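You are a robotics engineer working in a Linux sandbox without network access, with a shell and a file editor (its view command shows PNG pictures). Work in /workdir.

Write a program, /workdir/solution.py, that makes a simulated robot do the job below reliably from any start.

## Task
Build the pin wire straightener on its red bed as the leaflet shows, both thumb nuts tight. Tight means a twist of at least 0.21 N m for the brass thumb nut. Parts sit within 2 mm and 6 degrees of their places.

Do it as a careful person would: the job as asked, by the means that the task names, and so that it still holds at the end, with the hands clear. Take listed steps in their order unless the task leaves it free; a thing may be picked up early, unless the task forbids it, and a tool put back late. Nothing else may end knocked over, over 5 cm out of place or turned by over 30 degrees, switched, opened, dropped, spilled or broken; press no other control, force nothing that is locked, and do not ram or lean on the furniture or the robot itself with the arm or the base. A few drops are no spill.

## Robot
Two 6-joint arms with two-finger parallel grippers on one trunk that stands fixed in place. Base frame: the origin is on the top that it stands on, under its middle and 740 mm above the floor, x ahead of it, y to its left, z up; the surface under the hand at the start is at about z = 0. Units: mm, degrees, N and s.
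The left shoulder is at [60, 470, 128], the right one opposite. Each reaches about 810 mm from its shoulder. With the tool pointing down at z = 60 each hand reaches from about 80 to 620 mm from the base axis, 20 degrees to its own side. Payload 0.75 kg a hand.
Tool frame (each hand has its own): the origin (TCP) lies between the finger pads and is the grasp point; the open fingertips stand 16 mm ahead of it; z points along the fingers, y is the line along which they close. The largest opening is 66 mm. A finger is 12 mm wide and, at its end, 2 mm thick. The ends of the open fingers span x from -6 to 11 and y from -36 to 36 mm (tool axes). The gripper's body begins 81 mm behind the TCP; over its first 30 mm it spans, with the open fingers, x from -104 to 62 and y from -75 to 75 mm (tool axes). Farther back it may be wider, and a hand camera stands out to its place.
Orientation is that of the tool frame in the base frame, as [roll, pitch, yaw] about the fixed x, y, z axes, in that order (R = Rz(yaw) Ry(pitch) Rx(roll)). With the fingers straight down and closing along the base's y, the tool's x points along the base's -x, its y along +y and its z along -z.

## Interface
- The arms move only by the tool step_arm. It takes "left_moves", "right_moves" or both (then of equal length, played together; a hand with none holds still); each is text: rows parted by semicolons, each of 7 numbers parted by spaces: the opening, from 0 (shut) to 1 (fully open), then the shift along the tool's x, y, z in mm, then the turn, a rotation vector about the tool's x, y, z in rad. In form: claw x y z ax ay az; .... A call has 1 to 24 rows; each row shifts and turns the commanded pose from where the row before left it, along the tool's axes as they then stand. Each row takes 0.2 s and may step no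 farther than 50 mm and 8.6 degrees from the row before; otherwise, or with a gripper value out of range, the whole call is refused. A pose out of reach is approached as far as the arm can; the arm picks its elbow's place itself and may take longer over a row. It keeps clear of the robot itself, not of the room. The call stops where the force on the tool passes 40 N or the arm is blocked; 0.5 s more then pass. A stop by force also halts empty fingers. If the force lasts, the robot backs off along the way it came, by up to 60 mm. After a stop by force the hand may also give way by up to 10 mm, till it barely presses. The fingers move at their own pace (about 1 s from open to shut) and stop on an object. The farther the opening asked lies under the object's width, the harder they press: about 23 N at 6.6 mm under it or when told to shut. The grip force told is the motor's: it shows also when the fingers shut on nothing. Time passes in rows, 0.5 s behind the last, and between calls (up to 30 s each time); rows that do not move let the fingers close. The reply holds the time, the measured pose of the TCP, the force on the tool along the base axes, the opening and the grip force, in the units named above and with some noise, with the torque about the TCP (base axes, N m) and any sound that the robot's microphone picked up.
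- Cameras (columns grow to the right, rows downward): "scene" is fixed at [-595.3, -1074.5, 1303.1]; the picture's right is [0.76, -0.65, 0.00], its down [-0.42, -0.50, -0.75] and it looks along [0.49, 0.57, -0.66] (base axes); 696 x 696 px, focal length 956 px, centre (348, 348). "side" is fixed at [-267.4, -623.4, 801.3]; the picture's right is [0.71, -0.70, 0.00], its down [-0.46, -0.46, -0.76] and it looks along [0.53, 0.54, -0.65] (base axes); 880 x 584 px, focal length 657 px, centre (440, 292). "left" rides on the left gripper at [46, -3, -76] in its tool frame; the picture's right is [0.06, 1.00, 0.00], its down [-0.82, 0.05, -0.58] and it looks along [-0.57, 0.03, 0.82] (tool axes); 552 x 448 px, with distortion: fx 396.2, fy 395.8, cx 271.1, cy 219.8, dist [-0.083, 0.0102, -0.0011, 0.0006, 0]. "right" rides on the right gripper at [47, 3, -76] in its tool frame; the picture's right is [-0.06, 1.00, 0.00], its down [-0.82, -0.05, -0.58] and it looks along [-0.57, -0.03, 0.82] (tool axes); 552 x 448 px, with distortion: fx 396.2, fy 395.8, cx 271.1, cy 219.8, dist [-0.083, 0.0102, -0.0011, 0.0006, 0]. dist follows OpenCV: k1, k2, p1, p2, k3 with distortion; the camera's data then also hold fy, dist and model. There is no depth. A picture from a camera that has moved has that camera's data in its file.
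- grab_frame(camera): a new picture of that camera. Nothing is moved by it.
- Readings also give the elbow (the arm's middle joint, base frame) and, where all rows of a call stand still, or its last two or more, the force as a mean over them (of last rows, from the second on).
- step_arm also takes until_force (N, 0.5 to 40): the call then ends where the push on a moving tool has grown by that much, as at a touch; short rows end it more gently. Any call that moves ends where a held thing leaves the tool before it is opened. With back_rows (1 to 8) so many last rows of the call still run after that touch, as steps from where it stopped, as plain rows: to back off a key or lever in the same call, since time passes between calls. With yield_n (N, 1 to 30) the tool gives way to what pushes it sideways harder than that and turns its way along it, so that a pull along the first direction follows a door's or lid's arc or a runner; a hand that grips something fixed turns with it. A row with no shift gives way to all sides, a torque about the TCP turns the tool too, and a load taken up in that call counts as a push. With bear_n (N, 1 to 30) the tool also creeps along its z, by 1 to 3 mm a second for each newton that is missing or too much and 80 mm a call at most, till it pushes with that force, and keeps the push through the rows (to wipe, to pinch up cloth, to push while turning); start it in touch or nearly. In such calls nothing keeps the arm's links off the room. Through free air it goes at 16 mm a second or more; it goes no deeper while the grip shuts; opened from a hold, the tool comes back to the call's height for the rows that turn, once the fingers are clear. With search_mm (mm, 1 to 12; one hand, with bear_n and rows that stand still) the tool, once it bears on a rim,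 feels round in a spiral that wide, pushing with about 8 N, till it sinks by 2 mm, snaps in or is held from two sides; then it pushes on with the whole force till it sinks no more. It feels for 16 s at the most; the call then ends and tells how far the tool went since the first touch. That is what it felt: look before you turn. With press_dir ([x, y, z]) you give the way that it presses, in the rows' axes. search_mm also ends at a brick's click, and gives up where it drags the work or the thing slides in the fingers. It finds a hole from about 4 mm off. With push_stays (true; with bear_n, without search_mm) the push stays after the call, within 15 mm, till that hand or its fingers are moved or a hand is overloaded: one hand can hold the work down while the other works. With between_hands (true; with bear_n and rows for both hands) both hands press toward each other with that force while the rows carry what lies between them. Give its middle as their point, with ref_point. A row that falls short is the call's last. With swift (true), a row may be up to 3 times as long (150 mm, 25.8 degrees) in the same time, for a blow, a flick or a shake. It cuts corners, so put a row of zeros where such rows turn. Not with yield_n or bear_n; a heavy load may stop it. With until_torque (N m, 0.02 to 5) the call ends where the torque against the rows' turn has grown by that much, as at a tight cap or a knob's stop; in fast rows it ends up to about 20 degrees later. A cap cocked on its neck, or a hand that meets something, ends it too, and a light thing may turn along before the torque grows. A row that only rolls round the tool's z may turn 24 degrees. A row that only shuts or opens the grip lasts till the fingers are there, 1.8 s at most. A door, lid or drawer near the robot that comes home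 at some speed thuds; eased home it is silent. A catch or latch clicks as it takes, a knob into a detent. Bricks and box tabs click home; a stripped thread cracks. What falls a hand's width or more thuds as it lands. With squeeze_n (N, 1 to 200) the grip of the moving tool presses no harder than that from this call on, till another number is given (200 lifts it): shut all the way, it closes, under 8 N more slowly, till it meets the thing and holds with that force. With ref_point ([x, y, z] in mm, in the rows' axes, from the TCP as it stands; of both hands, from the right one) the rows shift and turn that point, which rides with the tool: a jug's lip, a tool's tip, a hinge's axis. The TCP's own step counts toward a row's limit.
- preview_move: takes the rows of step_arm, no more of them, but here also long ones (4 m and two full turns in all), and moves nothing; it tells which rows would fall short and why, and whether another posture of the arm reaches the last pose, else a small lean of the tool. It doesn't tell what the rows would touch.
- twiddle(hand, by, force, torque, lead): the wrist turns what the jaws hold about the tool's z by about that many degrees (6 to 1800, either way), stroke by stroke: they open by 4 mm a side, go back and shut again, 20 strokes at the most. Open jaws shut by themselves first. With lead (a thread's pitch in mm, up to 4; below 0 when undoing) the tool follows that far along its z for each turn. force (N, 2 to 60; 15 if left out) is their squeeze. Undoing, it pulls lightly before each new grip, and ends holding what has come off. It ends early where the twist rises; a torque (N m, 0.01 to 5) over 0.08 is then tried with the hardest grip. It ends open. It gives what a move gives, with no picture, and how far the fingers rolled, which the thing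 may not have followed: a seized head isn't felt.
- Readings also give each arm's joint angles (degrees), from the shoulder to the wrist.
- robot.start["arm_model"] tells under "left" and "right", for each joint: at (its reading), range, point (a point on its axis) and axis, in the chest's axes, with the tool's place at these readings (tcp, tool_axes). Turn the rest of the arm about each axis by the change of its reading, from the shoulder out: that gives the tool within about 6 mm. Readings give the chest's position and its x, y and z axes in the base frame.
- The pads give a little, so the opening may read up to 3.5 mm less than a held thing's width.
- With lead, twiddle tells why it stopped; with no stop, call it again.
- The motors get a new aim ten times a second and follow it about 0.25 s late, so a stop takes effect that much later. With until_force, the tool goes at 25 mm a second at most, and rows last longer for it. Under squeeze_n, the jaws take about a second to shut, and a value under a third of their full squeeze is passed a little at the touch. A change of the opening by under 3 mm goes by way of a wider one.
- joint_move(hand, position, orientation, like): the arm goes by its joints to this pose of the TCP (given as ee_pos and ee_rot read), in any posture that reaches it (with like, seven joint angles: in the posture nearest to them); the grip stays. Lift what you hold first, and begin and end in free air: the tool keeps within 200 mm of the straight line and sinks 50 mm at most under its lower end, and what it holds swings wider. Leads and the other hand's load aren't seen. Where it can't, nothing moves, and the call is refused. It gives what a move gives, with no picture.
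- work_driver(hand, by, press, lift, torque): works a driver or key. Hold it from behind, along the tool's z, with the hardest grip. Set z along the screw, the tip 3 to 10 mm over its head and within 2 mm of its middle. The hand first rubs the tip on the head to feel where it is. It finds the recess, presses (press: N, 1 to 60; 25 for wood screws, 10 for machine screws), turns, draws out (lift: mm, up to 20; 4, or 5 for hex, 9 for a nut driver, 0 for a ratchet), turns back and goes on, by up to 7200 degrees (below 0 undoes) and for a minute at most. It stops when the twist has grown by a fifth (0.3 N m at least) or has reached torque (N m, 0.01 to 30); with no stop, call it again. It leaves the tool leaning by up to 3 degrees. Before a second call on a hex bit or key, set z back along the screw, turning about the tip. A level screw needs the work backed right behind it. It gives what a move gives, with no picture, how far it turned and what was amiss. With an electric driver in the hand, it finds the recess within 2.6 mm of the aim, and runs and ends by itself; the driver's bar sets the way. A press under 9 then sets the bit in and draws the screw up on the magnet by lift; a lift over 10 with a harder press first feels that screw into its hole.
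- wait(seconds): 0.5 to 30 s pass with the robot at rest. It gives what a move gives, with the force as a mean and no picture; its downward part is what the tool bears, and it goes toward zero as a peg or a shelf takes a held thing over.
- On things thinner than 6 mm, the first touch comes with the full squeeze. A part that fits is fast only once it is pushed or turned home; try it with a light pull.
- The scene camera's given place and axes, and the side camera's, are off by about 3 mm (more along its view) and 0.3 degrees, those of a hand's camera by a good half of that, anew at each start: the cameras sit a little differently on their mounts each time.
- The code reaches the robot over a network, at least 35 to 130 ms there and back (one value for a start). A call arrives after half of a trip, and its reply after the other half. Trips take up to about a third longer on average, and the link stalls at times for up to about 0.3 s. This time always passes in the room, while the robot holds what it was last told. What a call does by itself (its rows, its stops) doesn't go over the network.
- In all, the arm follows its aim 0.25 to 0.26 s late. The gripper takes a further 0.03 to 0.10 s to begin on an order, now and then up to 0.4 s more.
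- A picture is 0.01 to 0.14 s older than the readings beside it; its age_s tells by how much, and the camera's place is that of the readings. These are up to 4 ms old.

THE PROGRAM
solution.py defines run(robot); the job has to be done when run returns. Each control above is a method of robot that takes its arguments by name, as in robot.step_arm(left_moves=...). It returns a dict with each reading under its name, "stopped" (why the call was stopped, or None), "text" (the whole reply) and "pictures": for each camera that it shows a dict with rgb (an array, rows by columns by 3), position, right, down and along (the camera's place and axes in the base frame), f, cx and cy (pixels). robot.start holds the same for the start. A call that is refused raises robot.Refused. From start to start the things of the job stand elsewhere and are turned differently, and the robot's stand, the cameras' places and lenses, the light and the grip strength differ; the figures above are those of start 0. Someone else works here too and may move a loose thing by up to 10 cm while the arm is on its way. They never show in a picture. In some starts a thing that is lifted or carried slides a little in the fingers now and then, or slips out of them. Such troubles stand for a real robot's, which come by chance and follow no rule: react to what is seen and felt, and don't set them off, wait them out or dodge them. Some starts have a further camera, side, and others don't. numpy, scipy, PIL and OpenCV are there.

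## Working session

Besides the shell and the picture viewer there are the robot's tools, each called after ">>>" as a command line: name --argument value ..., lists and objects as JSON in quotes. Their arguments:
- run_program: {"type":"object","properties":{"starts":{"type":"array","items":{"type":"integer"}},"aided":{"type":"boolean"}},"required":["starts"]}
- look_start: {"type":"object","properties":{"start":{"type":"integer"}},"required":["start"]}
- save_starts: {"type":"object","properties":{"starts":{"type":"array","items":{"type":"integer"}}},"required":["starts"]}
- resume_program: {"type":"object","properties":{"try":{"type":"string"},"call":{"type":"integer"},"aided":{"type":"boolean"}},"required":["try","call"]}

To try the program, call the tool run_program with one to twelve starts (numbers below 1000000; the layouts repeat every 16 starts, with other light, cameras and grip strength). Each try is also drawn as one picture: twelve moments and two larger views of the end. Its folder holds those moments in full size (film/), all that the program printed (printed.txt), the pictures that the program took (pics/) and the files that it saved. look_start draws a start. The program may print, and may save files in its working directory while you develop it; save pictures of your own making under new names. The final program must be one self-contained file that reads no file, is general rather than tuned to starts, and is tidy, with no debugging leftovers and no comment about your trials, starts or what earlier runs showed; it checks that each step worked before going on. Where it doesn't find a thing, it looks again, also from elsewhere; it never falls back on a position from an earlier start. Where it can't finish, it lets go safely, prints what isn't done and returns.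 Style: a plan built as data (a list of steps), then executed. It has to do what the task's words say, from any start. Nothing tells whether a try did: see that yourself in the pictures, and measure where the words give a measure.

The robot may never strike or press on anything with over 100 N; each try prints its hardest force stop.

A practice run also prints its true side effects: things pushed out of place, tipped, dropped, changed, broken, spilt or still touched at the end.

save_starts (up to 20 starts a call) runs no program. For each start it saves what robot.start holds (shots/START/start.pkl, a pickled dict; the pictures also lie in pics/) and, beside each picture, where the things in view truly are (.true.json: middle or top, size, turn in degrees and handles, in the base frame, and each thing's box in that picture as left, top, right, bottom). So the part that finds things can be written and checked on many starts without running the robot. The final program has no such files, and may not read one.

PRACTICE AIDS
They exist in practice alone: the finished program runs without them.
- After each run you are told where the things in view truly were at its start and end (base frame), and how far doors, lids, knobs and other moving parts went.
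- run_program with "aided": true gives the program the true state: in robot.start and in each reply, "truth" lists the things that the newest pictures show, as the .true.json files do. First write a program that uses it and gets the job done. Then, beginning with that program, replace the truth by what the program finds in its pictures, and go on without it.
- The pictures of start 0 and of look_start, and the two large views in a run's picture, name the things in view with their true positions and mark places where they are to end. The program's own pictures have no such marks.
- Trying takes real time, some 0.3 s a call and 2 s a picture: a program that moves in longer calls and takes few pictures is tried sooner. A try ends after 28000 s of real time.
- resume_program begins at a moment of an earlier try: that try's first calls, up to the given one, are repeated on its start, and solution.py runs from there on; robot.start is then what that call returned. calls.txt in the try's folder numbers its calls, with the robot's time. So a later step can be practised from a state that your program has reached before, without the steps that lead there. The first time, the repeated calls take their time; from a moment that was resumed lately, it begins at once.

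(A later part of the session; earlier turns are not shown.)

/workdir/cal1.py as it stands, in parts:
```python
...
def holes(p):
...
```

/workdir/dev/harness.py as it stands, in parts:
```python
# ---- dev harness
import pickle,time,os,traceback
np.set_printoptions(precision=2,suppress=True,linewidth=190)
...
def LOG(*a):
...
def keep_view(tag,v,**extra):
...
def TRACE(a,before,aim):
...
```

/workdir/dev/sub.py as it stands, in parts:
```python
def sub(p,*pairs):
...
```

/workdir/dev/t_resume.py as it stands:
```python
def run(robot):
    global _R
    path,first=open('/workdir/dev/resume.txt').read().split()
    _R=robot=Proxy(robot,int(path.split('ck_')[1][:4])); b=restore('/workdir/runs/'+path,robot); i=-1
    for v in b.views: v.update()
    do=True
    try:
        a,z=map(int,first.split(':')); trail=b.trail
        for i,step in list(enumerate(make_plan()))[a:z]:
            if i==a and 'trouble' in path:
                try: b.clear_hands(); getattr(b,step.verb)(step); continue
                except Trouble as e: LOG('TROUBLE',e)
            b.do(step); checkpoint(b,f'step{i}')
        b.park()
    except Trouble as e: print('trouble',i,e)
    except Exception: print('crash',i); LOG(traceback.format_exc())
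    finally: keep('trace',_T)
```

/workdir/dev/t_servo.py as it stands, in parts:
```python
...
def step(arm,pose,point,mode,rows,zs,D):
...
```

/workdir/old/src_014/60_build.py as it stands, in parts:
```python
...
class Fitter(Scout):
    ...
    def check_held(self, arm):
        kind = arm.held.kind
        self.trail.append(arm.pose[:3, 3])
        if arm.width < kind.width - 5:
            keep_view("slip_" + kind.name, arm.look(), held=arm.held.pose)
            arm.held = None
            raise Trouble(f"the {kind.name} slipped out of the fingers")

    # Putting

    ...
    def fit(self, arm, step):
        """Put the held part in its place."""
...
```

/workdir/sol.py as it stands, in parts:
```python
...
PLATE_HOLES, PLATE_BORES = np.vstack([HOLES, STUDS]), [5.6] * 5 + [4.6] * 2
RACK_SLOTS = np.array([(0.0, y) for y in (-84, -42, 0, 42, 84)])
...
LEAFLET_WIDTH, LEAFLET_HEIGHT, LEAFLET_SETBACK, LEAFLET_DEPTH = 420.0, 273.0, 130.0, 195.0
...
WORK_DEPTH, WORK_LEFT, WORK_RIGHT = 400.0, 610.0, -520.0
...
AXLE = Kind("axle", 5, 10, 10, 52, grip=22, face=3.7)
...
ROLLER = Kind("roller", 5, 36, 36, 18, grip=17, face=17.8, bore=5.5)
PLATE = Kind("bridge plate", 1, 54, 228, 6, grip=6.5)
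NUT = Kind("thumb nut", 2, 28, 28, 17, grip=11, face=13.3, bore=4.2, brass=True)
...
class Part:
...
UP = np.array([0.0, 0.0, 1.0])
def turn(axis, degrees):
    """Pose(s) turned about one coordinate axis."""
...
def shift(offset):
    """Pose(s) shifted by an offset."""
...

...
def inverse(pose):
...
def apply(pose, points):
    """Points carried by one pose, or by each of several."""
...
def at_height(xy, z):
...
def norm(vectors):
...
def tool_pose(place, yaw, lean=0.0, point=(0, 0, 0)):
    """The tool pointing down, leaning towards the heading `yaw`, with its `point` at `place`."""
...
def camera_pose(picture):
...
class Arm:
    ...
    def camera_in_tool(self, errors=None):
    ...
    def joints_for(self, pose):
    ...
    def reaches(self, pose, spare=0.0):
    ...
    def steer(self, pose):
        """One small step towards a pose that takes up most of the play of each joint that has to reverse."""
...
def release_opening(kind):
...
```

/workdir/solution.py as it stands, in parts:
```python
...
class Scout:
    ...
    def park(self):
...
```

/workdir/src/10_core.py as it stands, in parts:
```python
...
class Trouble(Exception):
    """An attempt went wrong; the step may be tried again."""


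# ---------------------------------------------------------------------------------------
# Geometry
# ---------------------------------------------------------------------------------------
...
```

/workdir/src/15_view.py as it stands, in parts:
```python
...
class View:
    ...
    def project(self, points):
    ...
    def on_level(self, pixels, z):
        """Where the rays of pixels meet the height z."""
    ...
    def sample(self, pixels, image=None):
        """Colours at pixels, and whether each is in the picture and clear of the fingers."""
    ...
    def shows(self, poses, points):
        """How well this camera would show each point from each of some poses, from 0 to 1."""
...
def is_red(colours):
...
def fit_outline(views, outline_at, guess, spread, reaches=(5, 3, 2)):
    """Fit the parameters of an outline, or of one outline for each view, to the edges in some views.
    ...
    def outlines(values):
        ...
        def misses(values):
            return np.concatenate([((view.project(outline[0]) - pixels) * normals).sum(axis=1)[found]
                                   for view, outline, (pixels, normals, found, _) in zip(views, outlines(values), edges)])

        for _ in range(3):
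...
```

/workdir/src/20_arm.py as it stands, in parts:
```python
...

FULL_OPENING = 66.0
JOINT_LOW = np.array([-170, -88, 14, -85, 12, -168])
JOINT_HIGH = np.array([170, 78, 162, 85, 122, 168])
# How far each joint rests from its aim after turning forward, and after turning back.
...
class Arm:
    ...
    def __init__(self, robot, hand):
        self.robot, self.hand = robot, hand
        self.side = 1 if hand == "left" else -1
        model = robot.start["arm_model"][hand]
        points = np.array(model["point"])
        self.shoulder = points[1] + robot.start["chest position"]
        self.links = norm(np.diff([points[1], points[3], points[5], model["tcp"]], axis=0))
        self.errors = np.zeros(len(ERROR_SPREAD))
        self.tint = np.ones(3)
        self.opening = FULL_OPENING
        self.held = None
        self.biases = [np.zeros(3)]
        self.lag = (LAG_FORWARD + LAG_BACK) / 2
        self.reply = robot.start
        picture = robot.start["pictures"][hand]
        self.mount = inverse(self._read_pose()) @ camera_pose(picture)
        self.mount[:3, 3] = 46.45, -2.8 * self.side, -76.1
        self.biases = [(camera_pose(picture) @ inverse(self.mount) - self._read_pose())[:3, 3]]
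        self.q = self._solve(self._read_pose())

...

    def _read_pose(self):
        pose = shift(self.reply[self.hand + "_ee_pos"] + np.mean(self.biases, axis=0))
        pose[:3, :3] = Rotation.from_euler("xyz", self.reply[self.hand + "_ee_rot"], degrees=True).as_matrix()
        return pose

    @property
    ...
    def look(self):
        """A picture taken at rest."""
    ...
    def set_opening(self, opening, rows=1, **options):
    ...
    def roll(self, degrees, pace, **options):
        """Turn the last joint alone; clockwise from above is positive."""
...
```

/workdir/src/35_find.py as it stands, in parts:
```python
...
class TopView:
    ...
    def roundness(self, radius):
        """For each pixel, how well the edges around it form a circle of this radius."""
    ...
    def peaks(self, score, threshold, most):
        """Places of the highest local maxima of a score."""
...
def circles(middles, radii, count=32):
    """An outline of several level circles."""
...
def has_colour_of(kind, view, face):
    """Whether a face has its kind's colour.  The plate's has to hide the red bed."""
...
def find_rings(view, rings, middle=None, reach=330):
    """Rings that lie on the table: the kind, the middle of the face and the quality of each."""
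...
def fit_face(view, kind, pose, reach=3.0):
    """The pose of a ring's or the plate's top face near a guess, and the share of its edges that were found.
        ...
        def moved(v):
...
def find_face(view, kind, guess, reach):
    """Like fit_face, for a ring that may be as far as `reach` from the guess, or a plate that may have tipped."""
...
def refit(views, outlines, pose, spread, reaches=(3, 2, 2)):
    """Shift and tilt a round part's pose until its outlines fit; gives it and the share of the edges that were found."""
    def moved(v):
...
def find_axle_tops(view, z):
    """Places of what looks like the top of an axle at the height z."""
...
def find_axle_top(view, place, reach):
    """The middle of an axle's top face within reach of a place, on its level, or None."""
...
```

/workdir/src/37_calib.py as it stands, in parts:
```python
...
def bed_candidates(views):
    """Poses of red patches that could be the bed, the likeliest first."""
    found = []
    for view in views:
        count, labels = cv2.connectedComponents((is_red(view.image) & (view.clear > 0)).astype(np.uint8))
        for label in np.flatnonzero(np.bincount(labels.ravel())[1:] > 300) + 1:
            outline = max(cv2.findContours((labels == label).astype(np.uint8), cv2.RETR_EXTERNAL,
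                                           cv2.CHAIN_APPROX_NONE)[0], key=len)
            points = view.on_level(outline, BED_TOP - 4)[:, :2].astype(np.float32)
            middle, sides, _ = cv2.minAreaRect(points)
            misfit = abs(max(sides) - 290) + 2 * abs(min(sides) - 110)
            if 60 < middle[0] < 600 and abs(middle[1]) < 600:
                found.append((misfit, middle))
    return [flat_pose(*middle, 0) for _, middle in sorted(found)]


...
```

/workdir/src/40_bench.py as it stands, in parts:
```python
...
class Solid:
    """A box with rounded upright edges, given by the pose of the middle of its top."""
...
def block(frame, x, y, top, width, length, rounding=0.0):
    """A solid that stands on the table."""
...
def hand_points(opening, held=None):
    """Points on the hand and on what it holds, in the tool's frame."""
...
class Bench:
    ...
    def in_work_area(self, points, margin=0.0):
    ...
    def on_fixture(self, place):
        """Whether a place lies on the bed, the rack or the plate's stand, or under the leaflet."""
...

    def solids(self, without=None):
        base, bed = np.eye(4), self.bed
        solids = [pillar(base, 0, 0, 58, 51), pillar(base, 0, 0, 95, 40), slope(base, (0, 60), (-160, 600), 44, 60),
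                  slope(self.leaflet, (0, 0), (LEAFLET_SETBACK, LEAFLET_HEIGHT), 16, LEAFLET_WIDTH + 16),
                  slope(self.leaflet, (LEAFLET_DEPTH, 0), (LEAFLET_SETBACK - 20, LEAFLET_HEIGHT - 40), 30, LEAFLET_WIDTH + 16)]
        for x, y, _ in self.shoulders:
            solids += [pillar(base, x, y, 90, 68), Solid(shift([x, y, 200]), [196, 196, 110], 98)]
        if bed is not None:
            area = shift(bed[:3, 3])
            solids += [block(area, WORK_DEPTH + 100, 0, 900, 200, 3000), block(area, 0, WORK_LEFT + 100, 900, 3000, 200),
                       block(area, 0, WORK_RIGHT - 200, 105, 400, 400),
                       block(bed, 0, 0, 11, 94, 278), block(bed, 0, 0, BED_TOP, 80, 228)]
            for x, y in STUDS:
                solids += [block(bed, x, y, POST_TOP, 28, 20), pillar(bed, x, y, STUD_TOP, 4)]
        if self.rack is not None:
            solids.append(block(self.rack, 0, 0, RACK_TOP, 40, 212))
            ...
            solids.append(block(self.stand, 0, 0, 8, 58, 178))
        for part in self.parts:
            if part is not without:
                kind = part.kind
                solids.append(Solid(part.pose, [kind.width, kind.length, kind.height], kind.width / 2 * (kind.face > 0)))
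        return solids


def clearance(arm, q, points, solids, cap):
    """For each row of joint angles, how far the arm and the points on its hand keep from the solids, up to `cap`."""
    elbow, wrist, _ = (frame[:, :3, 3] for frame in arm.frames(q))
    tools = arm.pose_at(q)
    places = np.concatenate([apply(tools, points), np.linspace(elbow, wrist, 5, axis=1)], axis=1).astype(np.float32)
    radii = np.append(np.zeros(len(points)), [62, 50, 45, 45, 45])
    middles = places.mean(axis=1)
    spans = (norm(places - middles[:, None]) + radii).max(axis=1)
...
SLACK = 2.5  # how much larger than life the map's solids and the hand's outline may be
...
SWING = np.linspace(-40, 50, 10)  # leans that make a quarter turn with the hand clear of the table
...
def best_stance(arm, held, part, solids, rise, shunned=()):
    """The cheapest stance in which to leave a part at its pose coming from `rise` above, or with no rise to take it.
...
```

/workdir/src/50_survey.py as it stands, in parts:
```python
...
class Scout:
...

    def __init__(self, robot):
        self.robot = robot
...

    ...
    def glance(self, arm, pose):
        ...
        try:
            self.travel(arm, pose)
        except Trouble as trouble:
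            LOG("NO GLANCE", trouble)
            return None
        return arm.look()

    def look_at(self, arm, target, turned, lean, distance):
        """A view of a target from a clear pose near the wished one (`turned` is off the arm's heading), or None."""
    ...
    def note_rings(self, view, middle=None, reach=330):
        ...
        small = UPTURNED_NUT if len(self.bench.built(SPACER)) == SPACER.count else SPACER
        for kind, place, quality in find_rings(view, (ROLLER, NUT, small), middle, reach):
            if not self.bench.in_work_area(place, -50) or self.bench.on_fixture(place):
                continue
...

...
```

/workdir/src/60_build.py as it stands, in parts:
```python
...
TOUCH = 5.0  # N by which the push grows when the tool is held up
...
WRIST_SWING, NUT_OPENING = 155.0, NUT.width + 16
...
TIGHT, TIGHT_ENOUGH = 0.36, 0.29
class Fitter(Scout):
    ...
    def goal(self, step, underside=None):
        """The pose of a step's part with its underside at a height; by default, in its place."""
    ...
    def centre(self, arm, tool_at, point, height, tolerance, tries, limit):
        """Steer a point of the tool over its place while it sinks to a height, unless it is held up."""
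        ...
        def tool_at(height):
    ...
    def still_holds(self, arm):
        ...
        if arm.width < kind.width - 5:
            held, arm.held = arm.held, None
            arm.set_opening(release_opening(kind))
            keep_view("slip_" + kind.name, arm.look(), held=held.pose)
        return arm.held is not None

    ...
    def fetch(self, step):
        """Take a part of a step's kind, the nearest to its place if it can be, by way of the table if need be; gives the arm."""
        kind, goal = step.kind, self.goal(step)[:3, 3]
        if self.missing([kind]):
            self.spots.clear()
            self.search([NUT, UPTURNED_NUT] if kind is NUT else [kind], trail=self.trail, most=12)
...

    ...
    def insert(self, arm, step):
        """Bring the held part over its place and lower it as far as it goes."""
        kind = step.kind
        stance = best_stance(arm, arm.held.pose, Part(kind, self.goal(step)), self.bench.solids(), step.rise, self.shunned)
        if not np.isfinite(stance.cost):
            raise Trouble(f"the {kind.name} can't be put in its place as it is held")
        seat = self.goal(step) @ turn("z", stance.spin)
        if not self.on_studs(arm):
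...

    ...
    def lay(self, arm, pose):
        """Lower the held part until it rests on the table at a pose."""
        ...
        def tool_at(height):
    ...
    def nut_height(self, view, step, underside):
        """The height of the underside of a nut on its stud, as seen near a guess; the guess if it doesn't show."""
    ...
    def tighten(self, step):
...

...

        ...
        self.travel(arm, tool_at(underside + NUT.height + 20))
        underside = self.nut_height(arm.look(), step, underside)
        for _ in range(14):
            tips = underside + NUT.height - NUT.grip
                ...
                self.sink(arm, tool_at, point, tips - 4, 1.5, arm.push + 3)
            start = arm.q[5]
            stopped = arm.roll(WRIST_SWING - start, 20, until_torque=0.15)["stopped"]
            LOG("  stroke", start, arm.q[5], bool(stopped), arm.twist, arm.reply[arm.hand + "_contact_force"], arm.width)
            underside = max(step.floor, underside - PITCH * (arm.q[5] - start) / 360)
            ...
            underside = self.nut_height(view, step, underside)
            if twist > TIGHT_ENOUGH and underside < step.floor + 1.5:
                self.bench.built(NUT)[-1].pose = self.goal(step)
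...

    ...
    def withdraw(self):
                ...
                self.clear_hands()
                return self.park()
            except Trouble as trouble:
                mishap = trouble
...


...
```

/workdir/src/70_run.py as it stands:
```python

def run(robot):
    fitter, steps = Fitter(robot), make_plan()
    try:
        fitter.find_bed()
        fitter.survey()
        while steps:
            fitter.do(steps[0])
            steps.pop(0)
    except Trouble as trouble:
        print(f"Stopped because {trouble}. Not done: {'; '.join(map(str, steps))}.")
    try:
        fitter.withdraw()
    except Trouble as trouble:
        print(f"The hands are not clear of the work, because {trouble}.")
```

```bash
cd /workdir && cat dev/sub.py && cat > /tmp/e1.py <<'EOF'
import sys; sys.path.insert(0,'/workdir/dev')
from sub import sub
sub('/workdir/src/20_arm.py',
    ("        self.biases = [np.zeros(3)]\n        self.lag", "        self.lag"),
    ("""        self.mount = inverse(self._read_pose()) @ camera_pose(picture)
        self.mount[:3, 3] = 46.45, -2.8 * self.side, -76.1
        self.biases = [(camera_pose(picture) @ inverse(self.mount) - self._read_pose())[:3, 3]]
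""","""        self.mount = inverse(self._reading()) @ camera_pose(picture)
        self.mount[:3, 3] = CAMERA_PLACE * [1, -self.side, 1]
        self.biases = [(camera_pose(picture) @ inverse(self.mount) - self._reading())[:3, 3]]
"""),
    ("""    def _read_pose(self):
        pose = shift(self.reply[self.hand + "_ee_pos"] + np.mean(self.biases, axis=0))
        pose[:3, :3] = Rotation.from_euler("xyz", self.reply[self.hand + "_ee_rot"], degrees=True).as_matrix()
        return pose
""","""    def _reading(self):
        pose = shift(self.reply[self.hand + "_ee_pos"])
        pose[:3, :3] = Rotation.from_euler("xyz", self.reply[self.hand + "_ee_rot"], degrees=True).as_matrix()
        return pose

    def _read_pose(self):
        return shift(np.mean(self.biases, axis=0)) @ self._reading()
"""),
    ("FULL_OPENING = 66.0\n","FULL_OPENING = 66.0\nCAMERA_PLACE = np.array([46.45, 2.8, -76.1])  # in the right tool's frame; the left one mirrors it\n"))
sub('/workdir/src/50_survey.py',
    ("""        except Trouble as trouble:
            LOG("NO GLANCE", trouble)
""","""        except Trouble:
            LOG("NO GLANCE", sys.exc_info()[1])
"""))
sub('/workdir/src/60_build.py',
    ("""            held, arm.held = arm.held, None
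            arm.set_opening(release_opening(kind))
            keep_view("slip_" + kind.name, arm.look(), held=held.pose)
""","""            arm.held = None
            arm.set_opening(release_opening(kind))
            LOG("  SLIP", kind.name, here)
"""),
    ("""        underside = self.nut_height(arm.look(), step, underside)
        for _ in range(14):""","""        underside, twist = self.nut_height(arm.look(), step, underside), 0.0
        for _ in range(15):"""),
    ("""            start = arm.q[5]
            stopped = arm.roll(WRIST_SWING - start, 20, until_torque=0.15)["stopped"]
""","""            # A fast stroke rebounds from its stop, so a nut that is already tight enough only gets a last slow turn.
            start, last_turn = arm.q[5], twist > TIGHT_ENOUGH
            stopped = last_turn or arm.roll(WRIST_SWING - start, 20, until_torque=0.15)["stopped"]
"""),
    ("            if twist > TIGHT_ENOUGH and underside < step.floor + 1.5:","            if (last_turn or twist > TIGHT) and underside < step.floor + 1.5:"))
sub('/workdir/dev/harness.py',("import pickle,time,os,traceback","import pickle,time,os,traceback,sys"))
EOF
python3 /tmp/e1.py && cat > dev/strip.py <<'EOF'
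"""src/*.py without the development calls -> clean.py"""
import glob,re,ast,builtins
text=''.join(open(f).read() for f in sorted(glob.glob('/workdir/src/*.py')))
lines=[l for l in text.split('\n') if not re.match(r'\s*(LOG|keep_view|checkpoint|TRACE)\(',l)]
text=re.sub(r'\n{4,}','\n\n\n','\n'.join(lines)).rstrip()+'\n'
open('/workdir/clean.py','w').write(text)
tree=ast.parse(text)
print(len(text.split('\n')),'lines; over 120:',sum(len(l)>120 for l in text.split('\n')),'max',max(map(len,text.split('\n'))))
# undefined and unused names
top=set(dir(builtins))
for n in tree.body:
    if isinstance(n,(ast.FunctionDef,ast.ClassDef)): top.add(n.name)
    elif isinstance(n,(ast.Import,ast.ImportFrom)): top|={a.asname or a.name for a in n.names}
    else: top|={m.id for m in ast.walk(n) if isinstance(m,ast.Name) and isinstance(m.ctx,ast.Store)}
funcs=[n for n in tree.body if isinstance(n,ast.FunctionDef)]+[m for n in tree.body if isinstance(n,ast.ClassDef) for m in n.body if isinstance(m,ast.FunctionDef)]
for f in funcs:
    st={m.id for m in ast.walk(f) if isinstance(m,ast.Name) and isinstance(m.ctx,ast.Store)}|{m.name for m in ast.walk(f) if isinstance(m,ast.ExceptHandler) and m.name}|{m.name for m in ast.walk(f) if isinstance(m,ast.FunctionDef) and m is not f}
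    ar={m.arg for m in ast.walk(f) if isinstance(m,ast.arg)}
    ld={m.id for m in ast.walk(f) if isinstance(m,ast.Name) and isinstance(m.ctx,ast.Load)}
    if ld-st-ar-top: print('undefined',f.name,ld-st-ar-top)
    if (st|ar)-ld-{'_','self'}: print('unused',f.name,(st|ar)-ld-{'_','self'})
used={m.id for m in ast.walk(tree) if isinstance(m,ast.Name) and isinstance(m.ctx,ast.Load)}|{m.attr for m in ast.walk(tree) if isinstance(m,ast.Attribute) and isinstance(m.ctx,ast.Load)}
print('unused top',sorted((top-set(dir(builtins))|{f.name for f in funcs}|{m.attr for m in ast.walk(tree) if isinstance(m,ast.Attribute) and isinstance(m.ctx,ast.Store)})-used-{'__init__','__str__'}))
EOF
python3 dev/strip.py; grep -n "arm.look()" src/*.py | grep keep_view | cut -c1-150; ls runs/021_start117 | grep -v pkl; head -5 runs/021_start117/calls.txt | cut -c1-250; ls runs/021_start117/pics | wc -l; df -h /workdir | tail -1
```

```text
def sub(p,*pairs):
    s=open(p).read()
    for a,b in pairs:
        if isinstance(a,tuple):
            assert s.count(a[0])==1 and s.count(a[1])==1,(p,a,s.count(a[0]),s.count(a[1]))
            i,j=s.index(a[0]),s.index(a[1]); s=s[:i]+b+s[j:]
        else:
            assert s.count(a)==1,(p,a,s.count(a)); s=s.replace(a,b)
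    open(p,'w').write(s)
1973 lines; over 120: 40 max 137
unused bed_candidates {'count'}
unused top ['put', 'tighten']
src/60_build.py:134:            keep_view("miss_" + kind.name, arm.look(), part=part.pose)
src/60_build.py:238:        keep_view("rim", arm.look(), held=arm.held.pose)
src/60_build.py:291:            keep_view("stall_" + part.kind.name, arm.look(), held=part.pose, bed=self.bench.bed)
calls.txt
film
film.png
out.txt
pics
printed.txt
solution.py
1 0.1 s grab_frame
2 0.2 s grab_frame
3 2.4 s step_arm
4 4.0 s step_arm
5 4.1 s grab_frame
266
/dev/vda        252G   14G   68G  18% /
```

```bash
cd /workdir && awk 'length>120 && !/^ *(LOG|keep_view)\(/ {print FILENAME":"FNR": "$0}' src/*.py | sed 's/src\///'
```

```text
15_view.py:19:     low, high, thick = np.minimum(end[0], -2.5 - 0.18 * flare), np.maximum(end[1], 9.5 + 0.3 * flare), 2.5 + 0.33 * flare
15_view.py:97:     colours = np.vstack([colours[seen & ~is_red(colours)] + 1 for colours, seen in (view.colours(grid) for view in views)])
15_view.py:137:                                    for view, outline, (pixels, normals, found, _) in zip(views, outlines(values), edges)])
35_find.py:124:         values, support = fit_outline([view], lambda v: apply(moved(v), circles(at_height(PLATE_HOLES, 0), PLATE_BORES + v[6])),
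35_find.py:135:         fits = [fit_face(view, PLATE, guess @ turn("x", pitch), 6 if pitch == 0 else 4) for pitch in (0, -3, 3, -6, 6, -9, 9, -12, 12)]
35_find.py:160:         (inner, seen), (outer, _) = (view.sample(view.project(apply(poses, outline(view, m)[0])), tones) for m in (-0.9, 0.9))
35_find.py:163:     return max((refit(views, outlines, pose, [3, 3, 5, 8, 8]) for pose in poses[np.argsort(-contrast)[:4]]), key=lambda fit: fit[1])
35_find.py:167:     """Shift and tilt a round part's pose until its outlines fit; gives it and the share of the edges that were found."""
35_find.py:176:     """The pose, x upward, of a fallen axle with this middle.  Close above the table or the bed it can only lie level."""
35_find.py:189:     return [shift(peak) for peak in top.peaks(top.roundness(ring.bore), 0.45, 40) if has_colour_of(ring, view, shift(peak))]
35_find.py:242:     score = cv2.filter2D(np.clip(top.paleness - shade, -0.5, -0.05), -1, kernel - (kernel != 0) * kernel[kernel != 0].mean())
35_find.py:273:         corners = [(u * LEAFLET_SETBACK, a, u * LEAFLET_HEIGHT) for u, a in zip(up[[0, 0, 1, 1]], [-across, across, across, -across])]
40_bench.py:79:         return any(frame is not None and np.all(np.abs(apply(inverse(frame), place)[:2]) < half) for frame, *half in areas)
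40_bench.py:85:                   slope(self.leaflet, (LEAFLET_DEPTH, 0), (LEAFLET_SETBACK - 20, LEAFLET_HEIGHT - 40), 30, LEAFLET_WIDTH + 16)]
40_bench.py:90:             solids += [block(area, WORK_DEPTH + 100, 0, 900, 200, 3000), block(area, 0, WORK_LEFT + 100, 900, 3000, 200),
40_bench.py:102:                 solids.append(Solid(part.pose, [kind.width, kind.length, kind.height], kind.width / 2 * (kind.face > 0)))
50_survey.py:72:             path = np.vstack([np.linspace(a, b, 2 + int(np.abs(b - a).max() / 2)) for a, b in zip(corners, corners[1:])])
50_survey.py:149:             if all(map(self.calibrate_arm, sorted(self.arms, key=lambda arm: norm(arm.shoulder - self.bench.bed[:3, 3])))):
50_survey.py:192:             elif not part.tumbled and (quality >= part.quality - 0.05 or (part.kind is kind and view.arm and middle is not None)):
50_survey.py:196:         """Enter a fallen axle, or a ring that lies tilted or on top of something, once further views have borne it out."""
50_survey.py:200:             return self.bench.in_work_area(pose[:3, 3]) and all(norm(view.on_level(pixel, p[2])[0] - p) > 9 for p in known)
50_survey.py:207:                 views = [view, *filter(None, (self.look_at(view.arm, pose[:3, 3], turned, 0, 180) for turned in (45, -45)))]
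50_survey.py:216:         """Add a view's spots on a level to those that its arm has seen; gives the pattern's pose once enough of it is among them.
50_survey.py:241:         slots = [place for place in apply(bench.rack, at_height(RACK_SLOTS, top)) if find_axle_top(view, place, 5) is not None]
50_survey.py:242:         strays = [place for place in find_axle_tops(view, AXLE.height) if bench.in_work_area(place) and not bench.on_fixture(place)]
50_survey.py:260:         fits = [(view, *find_face(view, PLATE, self.bench.bed @ shift(UP * z), 0)) for view in views for z in (59, 64, 69, 74)]
50_survey.py:288:         grid = grid[np.min([solid.distance(grid) for solid in self.bench.solids()[:-len(self.bench.parts) or None]], axis=0) > -10]
50_survey.py:298:             options += [(arm, pose, shown) for pose, shown in zip(poses, lens.shows(poses @ arm.camera_in_tool(), grid))]
50_survey.py:299:         unseen = np.prod([1 - 0.7 * view.shows(view.pose[None], grid)[0] for view in earlier if view.arm] + [np.ones(len(grid))], axis=0)
60_build.py:67:             arm.steer(tool_at(height if now[2] < height - 1.5 else max(height - 0.5, now[2] - 2 - (now[2] - height) / 3)))
60_build.py:94:             pose, support, part.kind = max(((*find_face(view, kind, part.pose, 14), kind) for kind in kinds), key=lambda fit: fit[1])
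60_build.py:117:         if not arm.reaches(grasp, -3) or clearance(arm, arm.joints_for(grasp)[None], hand_points(opening), beside, 1) < -SLACK - 1.5:
60_build.py:146:         """The pose in the tool's frame of a part just gripped.  The fingers have centred it, and squared it, where it lay."""
60_build.py:174:         """Take a part of a step's kind, the nearest to its place if it can be, by way of the table if need be; gives the arm."""
60_build.py:202:         """The cheapest way to start a part on its way: the cost, the stances, and the spot where it is first set down, if any."""
60_build.py:234:         self.centre(arm, lambda z: tool_pose(at_height(place, z), yaw, SWING[0], pad), pad, place[2], 1.5, 6, arm.push + TOUCH)
60_build.py:261:             aside = shift(at_height(camera * ((height + 1.5) / (camera[2] - height) - (4.9 + ahead) / norm(camera[:2])), 0))
60_build.py:271:         """Lower an axle or a ring into its place, drawing back and aiming anew where it is held up; gives whether it went in."""
60_build.py:333:         stance = best_stance(arm, arm.held.pose, Part(kind, self.goal(step)), self.bench.solids(), step.rise, self.shunned)
60_build.py:393:         """Enter a step's part as built if it shows in its place, from where the nearer hand is or else from farther off."""
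```

```bash
cd /workdir && cat > /tmp/e2.py <<'EOF'
import sys; sys.path.insert(0,'/workdir/dev')
from sub import sub
S='/workdir/src/'
sub(S+'15_view.py',
("""    low, high, thick = np.minimum(end[0], -2.5 - 0.18 * flare), np.maximum(end[1], 9.5 + 0.3 * flare), 2.5 + 0.33 * flare
""","""    low, high = np.minimum(end[0], -2.5 - 0.18 * flare), np.maximum(end[1], 9.5 + 0.3 * flare)
    thick = 2.5 + 0.33 * flare
"""),
("""    colours = np.vstack([colours[seen & ~is_red(colours)] + 1 for colours, seen in (view.colours(grid) for view in views)])
""","""    samples = [view.colours(grid) for view in views]
    colours = np.vstack([colours[seen & ~is_red(colours)] + 1 for colours, seen in samples])
"""),
("""            return np.concatenate([((view.project(outline[0]) - pixels) * normals).sum(axis=1)[found]
                                   for view, outline, (pixels, normals, found, _) in zip(views, outlines(values), edges)])
""","""            drawn = [view.project(outline[0]) for view, outline in zip(views, outlines(values))]
            return np.concatenate([((points - pixels) * normals).sum(axis=1)[found]
                                   for points, (pixels, normals, found, _) in zip(drawn, edges)])
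"""))
sub(S+'35_find.py',
("""        values, support = fit_outline([view], lambda v: apply(moved(v), circles(at_height(PLATE_HOLES, 0), PLATE_BORES + v[6])),
                                      np.zeros(7), np.array([2, 2, 1, 0.5, 0.1, 1, 0.2]), reaches)
""","""        def holes(v):
            return apply(moved(v), circles(at_height(PLATE_HOLES, 0), PLATE_BORES + v[6]))

        values, support = fit_outline([view], holes, np.zeros(7), np.array([2, 2, 1, 0.5, 0.1, 1, 0.2]), reaches)
"""),
("""        fits = [fit_face(view, PLATE, guess @ turn("x", pitch), 6 if pitch == 0 else 4) for pitch in (0, -3, 3, -6, 6, -9, 9, -12, 12)]
""","""        fits = [fit_face(view, PLATE, guess @ turn("x", pitch), 6 if pitch == 0 else 4)
                for pitch in (0, -3, 3, -6, 6, -9, 9, -12, 12)]
"""),
("""        (inner, seen), (outer, _) = (view.sample(view.project(apply(poses, outline(view, m)[0])), tones) for m in (-0.9, 0.9))
""","""        (inner, seen), (outer, _) = (view.sample(view.project(apply(poses, outline(view, margin)[0])), tones)
                                     for margin in (-0.9, 0.9))
"""),
("""    return max((refit(views, outlines, pose, [3, 3, 5, 8, 8]) for pose in poses[np.argsort(-contrast)[:4]]), key=lambda fit: fit[1])
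""","""    fits = [refit(views, outlines, pose, [3, 3, 5, 8, 8]) for pose in poses[np.argsort(-contrast)[:4]]]
    return max(fits, key=lambda fit: fit[1])
"""),
("until its outlines fit; gives it and the share of the edges that were found.","until its outlines fit; gives it and the share of the edges found."),
("Close above the table or the bed it can only lie level.","Close above the table or the bed it lies level."),
("""    return [shift(peak) for peak in top.peaks(top.roundness(ring.bore), 0.45, 40) if has_colour_of(ring, view, shift(peak))]
""","""    faces = shift(top.peaks(top.roundness(ring.bore), 0.45, 40))
    return [face for face in faces if has_colour_of(ring, view, face)]
"""),
("""    score = cv2.filter2D(np.clip(top.paleness - shade, -0.5, -0.05), -1, kernel - (kernel != 0) * kernel[kernel != 0].mean())
""","""    kernel[kernel != 0] -= kernel[kernel != 0].mean()
    score = cv2.filter2D(np.clip(top.paleness - shade, -0.5, -0.05), -1, kernel)
"""),
("""        corners = [(u * LEAFLET_SETBACK, a, u * LEAFLET_HEIGHT) for u, a in zip(up[[0, 0, 1, 1]], [-across, across, across, -across])]
""","""        corners = [(share * LEAFLET_SETBACK, side * across, share * LEAFLET_HEIGHT)
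                   for share, side in zip(up[[0, 0, 1, 1]], (-1, 1, 1, -1))]
"""))
sub(S+'37_calib.py',("        count, labels = cv2.conn","        _, labels = cv2.conn"))
sub(S+'40_bench.py',
("""        return any(frame is not None and np.all(np.abs(apply(inverse(frame), place)[:2]) < half) for frame, *half in areas)
""","""        return any(np.all(np.abs(apply(inverse(frame), place)[:2]) < half)
                   for frame, *half in areas if frame is not None)
"""),
("""    def solids(self, without=None):
        base, bed = np.eye(4), self.bed
""","""    def fixtures(self):
        \"\"\"The solids that stay where they are: the robot's own, the leaflet, the bounds, the bed and the holders.\"\"\"
        base, bed, width = np.eye(4), self.bed, LEAFLET_WIDTH + 16
"""),
("(LEAFLET_SETBACK, LEAFLET_HEIGHT), 16, LEAFLET_WIDTH + 16),","(LEAFLET_SETBACK, LEAFLET_HEIGHT), 16, width),"),
("LEAFLET_HEIGHT - 40), 30, LEAFLET_WIDTH + 16)]","LEAFLET_HEIGHT - 40), 30, width)]"),
("""            solids += [block(area, WORK_DEPTH + 100, 0, 900, 200, 3000), block(area, 0, WORK_LEFT + 100, 900, 3000, 200),
""","""            solids += [block(area, WORK_DEPTH + 100, 0, 900, 200, 3000),
                       block(area, 0, WORK_LEFT + 100, 900, 3000, 200),
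"""),
("""        for part in self.parts:
            if part is not without:
                kind = part.kind
                solids.append(Solid(part.pose, [kind.width, kind.length, kind.height], kind.width / 2 * (kind.face > 0)))
        return solids
""","""        return solids

    def solids(self, without=None):
        solids = self.fixtures()
        for part in self.parts:
            if part is not without:
                size = [part.kind.width, part.kind.length, part.kind.height]
                solids.append(Solid(part.pose, size, 0.0 if part.kind is PLATE else part.kind.width / 2))
        return solids
"""))
sub(S+'50_survey.py',
("""            path = np.vstack([np.linspace(a, b, 2 + int(np.abs(b - a).max() / 2)) for a, b in zip(corners, corners[1:])])
""","""            path = np.vstack([np.linspace(a, b, 2 + int(np.abs(b - a).max() / 2))
                              for a, b in zip(corners, corners[1:])])
"""),
("""            if all(map(self.calibrate_arm, sorted(self.arms, key=lambda arm: norm(arm.shoulder - self.bench.bed[:3, 3])))):
""","""            nearer_first = sorted(self.arms, key=lambda arm: norm(arm.shoulder - self.bench.bed[:3, 3]))
            if all(map(self.calibrate_arm, nearer_first)):
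"""),
("""        for kind, place, quality in find_rings(view, (ROLLER, NUT, small), middle, reach):
""","""        close_up = view.arm is not None and middle is not None
        for kind, place, quality in find_rings(view, (ROLLER, NUT, small), middle, reach):
"""),
("(part.kind is kind and view.arm and middle is not None)):","(close_up and part.kind is kind)):"),
("or lies on top","or lies on top") if False else ("Enter a fallen axle, or a ring that lies tilted or on top of something, once further views have borne it out.","Enter a fallen axle, or a ring that lies tilted or on top of something, if further views bear it out."),
("""            return self.bench.in_work_area(pose[:3, 3]) and all(norm(view.on_level(pixel, p[2])[0] - p) > 9 for p in known)
""","""            return (self.bench.in_work_area(pose[:3, 3])
                    and all(norm(view.on_level(pixel, place[2])[0] - place) > 9 for place in known))
"""),
("""                views = [view, *filter(None, (self.look_at(view.arm, pose[:3, 3], turned, 0, 180) for turned in (45, -45)))]
""","""                closer = [self.look_at(view.arm, pose[:3, 3], turned, 0, 180) for turned in (45, -45)]
                views = [view, *filter(None, closer)]
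"""),
("Add a view's spots on a level to those that its arm has seen; gives the pattern's pose once enough of it is among them.","Add a view's spots on a level to those that its arm has seen; gives the pattern's pose if enough shows."),
("""        slots = [place for place in apply(bench.rack, at_height(RACK_SLOTS, top)) if find_axle_top(view, place, 5) is not None]
        strays = [place for place in find_axle_tops(view, AXLE.height) if bench.in_work_area(place) and not bench.on_fixture(place)]
""","""        slots = [place for place in apply(bench.rack, at_height(RACK_SLOTS, top))
                 if find_axle_top(view, place, 5) is not None]
        strays = [place for place in find_axle_tops(view, AXLE.height)
                  if bench.in_work_area(place) and not bench.on_fixture(place)]
"""),
("""self.bench.bed @ shift(UP * z), 0)) for view in views for z in (59, 64, 69, 74)]
""","""self.bench.bed @ shift(UP * z), 0))
                for view in views for z in (59, 64, 69, 74)]
"""),
("for solid in self.bench.solids()[:-len(self.bench.parts) or None]], axis=0)","for solid in self.bench.fixtures()], axis=0)"),
("""            options += [(arm, pose, shown) for pose, shown in zip(poses, lens.shows(poses @ arm.camera_in_tool(), grid))]
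        unseen = np.prod([1 - 0.7 * view.shows(view.pose[None], grid)[0] for view in earlier if view.arm] + [np.ones(len(grid))], axis=0)
""","""            options += zip(itertools.repeat(arm), poses, lens.shows(poses @ arm.camera_in_tool(), grid))
        unseen = np.ones(len(grid))
        for view in earlier:
            if view.arm is not None:
                unseen *= 1 - 0.7 * view.shows(view.pose[None], grid)[0]
"""))
sub(S+'60_build.py',
("""            arm.steer(tool_at(height if now[2] < height - 1.5 else max(height - 0.5, now[2] - 2 - (now[2] - height) / 3)))
""","""            lower = max(height - 0.5, now[2] - 2 - (now[2] - height) / 3)
            arm.steer(tool_at(height if now[2] < height - 1.5 else lower))
"""),
("""            pose, support, part.kind = max(((*find_face(view, kind, part.pose, 14), kind) for kind in kinds), key=lambda fit: fit[1])
""","""            fits = [(*find_face(view, kind, part.pose, 14), kind) for kind in kinds]
            pose, support, part.kind = max(fits, key=lambda fit: fit[1])
"""),
("""        if not arm.reaches(grasp, -3) or clearance(arm, arm.joints_for(grasp)[None], hand_points(opening), beside, 1) < -SLACK - 1.5:
""","""        if (not arm.reaches(grasp, -3)
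                or clearance(arm, arm.joints_for(grasp)[None], hand_points(opening), beside, 1) < -SLACK - 1.5):
"""),
("The pose in the tool's frame of a part just gripped.  The fingers have centred it, and squared it, where it lay.","The pose in the tool's frame of a part just gripped.  The fingers have centred and squared it."),
("Take a part of a step's kind, the nearest to its place if it can be, by way of the table if need be; gives the arm.","Take a part for a step, the nearest if it can be, by way of the table if need be; gives the arm."),
("The cheapest way to start a part on its way: the cost, the stances, and the spot where it is first set down, if any.","The cheapest start for a part: the cost, the stances, and the spot where it is first set down, if any."),
("""        self.centre(arm, lambda z: tool_pose(at_height(place, z), yaw, SWING[0], pad), pad, place[2], 1.5, 6, arm.push + TOUCH)
""","""        self.centre(arm, lambda z: tool_pose(at_height(place, z), yaw, SWING[0], pad), pad, place[2], 1.5, 6,
                    arm.push + TOUCH)
"""),
("""            aside = shift(at_height(camera * ((height + 1.5) / (camera[2] - height) - (4.9 + ahead) / norm(camera[:2])), 0))
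""","""            share = (height + 1.5) / (camera[2] - height) - (4.9 + ahead) / norm(camera[:2])
            aside = shift(at_height(camera * share, 0))
"""),
("Lower an axle or a ring into its place, drawing back and aiming anew where it is held up; gives whether it went in.","Lower an axle or a ring into its place, aiming anew where it is held up; gives whether it went in."),
("""        kind = step.kind
        stance = best_stance(arm, arm.held.pose, Part(kind, self.goal(step)), self.bench.solids(), step.rise, self.shunned)
""","""        kind, goal = step.kind, self.goal(step)
        stance = best_stance(arm, arm.held.pose, Part(kind, goal), self.bench.solids(), step.rise, self.shunned)
"""),
("        seat = self.goal(step) @ turn(\"z\", stance.spin)","        seat = goal @ turn(\"z\", stance.spin)"),
("Enter a step's part as built if it shows in its place, from where the nearer hand is or else from farther off.","Enter a step's part as built if it shows in its place, from where the nearer hand is or from elsewhere."))
EOF
python3 /tmp/e2.py && python3 dev/strip.py && awk 'length>120 {print FNR": "$0}' clean.py
```

```text
2007 lines; over 120: 0 max 120
unused top ['put', 'tighten']
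```

```bash
cd /workdir && cat > /tmp/e3.py <<'EOF'
import sys; sys.path.insert(0,'/workdir/dev')
from sub import sub
S='/workdir/src/'
sub(S+'10_core.py',('''    """An attempt went wrong; the step may be tried again."""
''','''    """An attempt went wrong; the step may be tried again."""


MISHAPS = (Trouble, ValueError, cv2.error)  # a fit to a poor picture may also fail in its numbers
'''))
sub(S+'60_build.py',
("""            except Trouble as trouble:
                LOG("TROUBLE", trouble)
""","""            except MISHAPS as trouble:
                LOG("TROUBLE", trouble if isinstance(trouble, Trouble) else traceback.format_exc())
"""),
("""                return self.park()
            except Trouble as trouble:""","""                return self.park()
            except MISHAPS as trouble:"""))
s=open(S+'70_run.py').read().replace("except Trouble as","except MISHAPS as").replace('''def run(robot):
''','''def run(robot):
    """Find the kit, work through the plan, and leave the hands clear."""
''')
open(S+'70_run.py','w').write(s)
EOF
python3 /tmp/e3.py && python3 dev/strip.py && cp clean.py solution.py && python3 -m py_compile solution.py && rm -rf old/src_023 && cp -r src old/src_023 && cp clean.py old/clean_023.py && tail -22 solution.py && grep -n "open(\|pickle\|LOG\|truth\|print(" solution.py
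```

```text
2011 lines; over 120: 0 max 120
unused top ['put', 'tighten']
    plan += [Step("put", PLATE, (0, 0), STUD_TOP, POST_TOP)]
    for stud in STUDS:
        plan += [Step("put", NUT, tuple(stud), STUD_TOP, THREAD_START),
                 Step("tighten", NUT, tuple(stud), THREAD_START, POST_TOP + PLATE.height)]
    return plan


def run(robot):
    """Find the kit, work through the plan, and leave the hands clear."""
    fitter, steps = Fitter(robot), make_plan()
    try:
        fitter.find_bed()
        fitter.survey()
        while steps:
            fitter.do(steps[0])
            steps.pop(0)
    except MISHAPS as trouble:
        print(f"Stopped because {trouble}. Not done: {'; '.join(map(str, steps))}.")
    try:
        fitter.withdraw()
    except MISHAPS as trouble:
        print(f"The hands are not clear of the work, because {trouble}.")
2006:        print(f"Stopped because {trouble}. Not done: {'; '.join(map(str, steps))}.")
2010:        print(f"The hands are not clear of the work, because {trouble}.")
```

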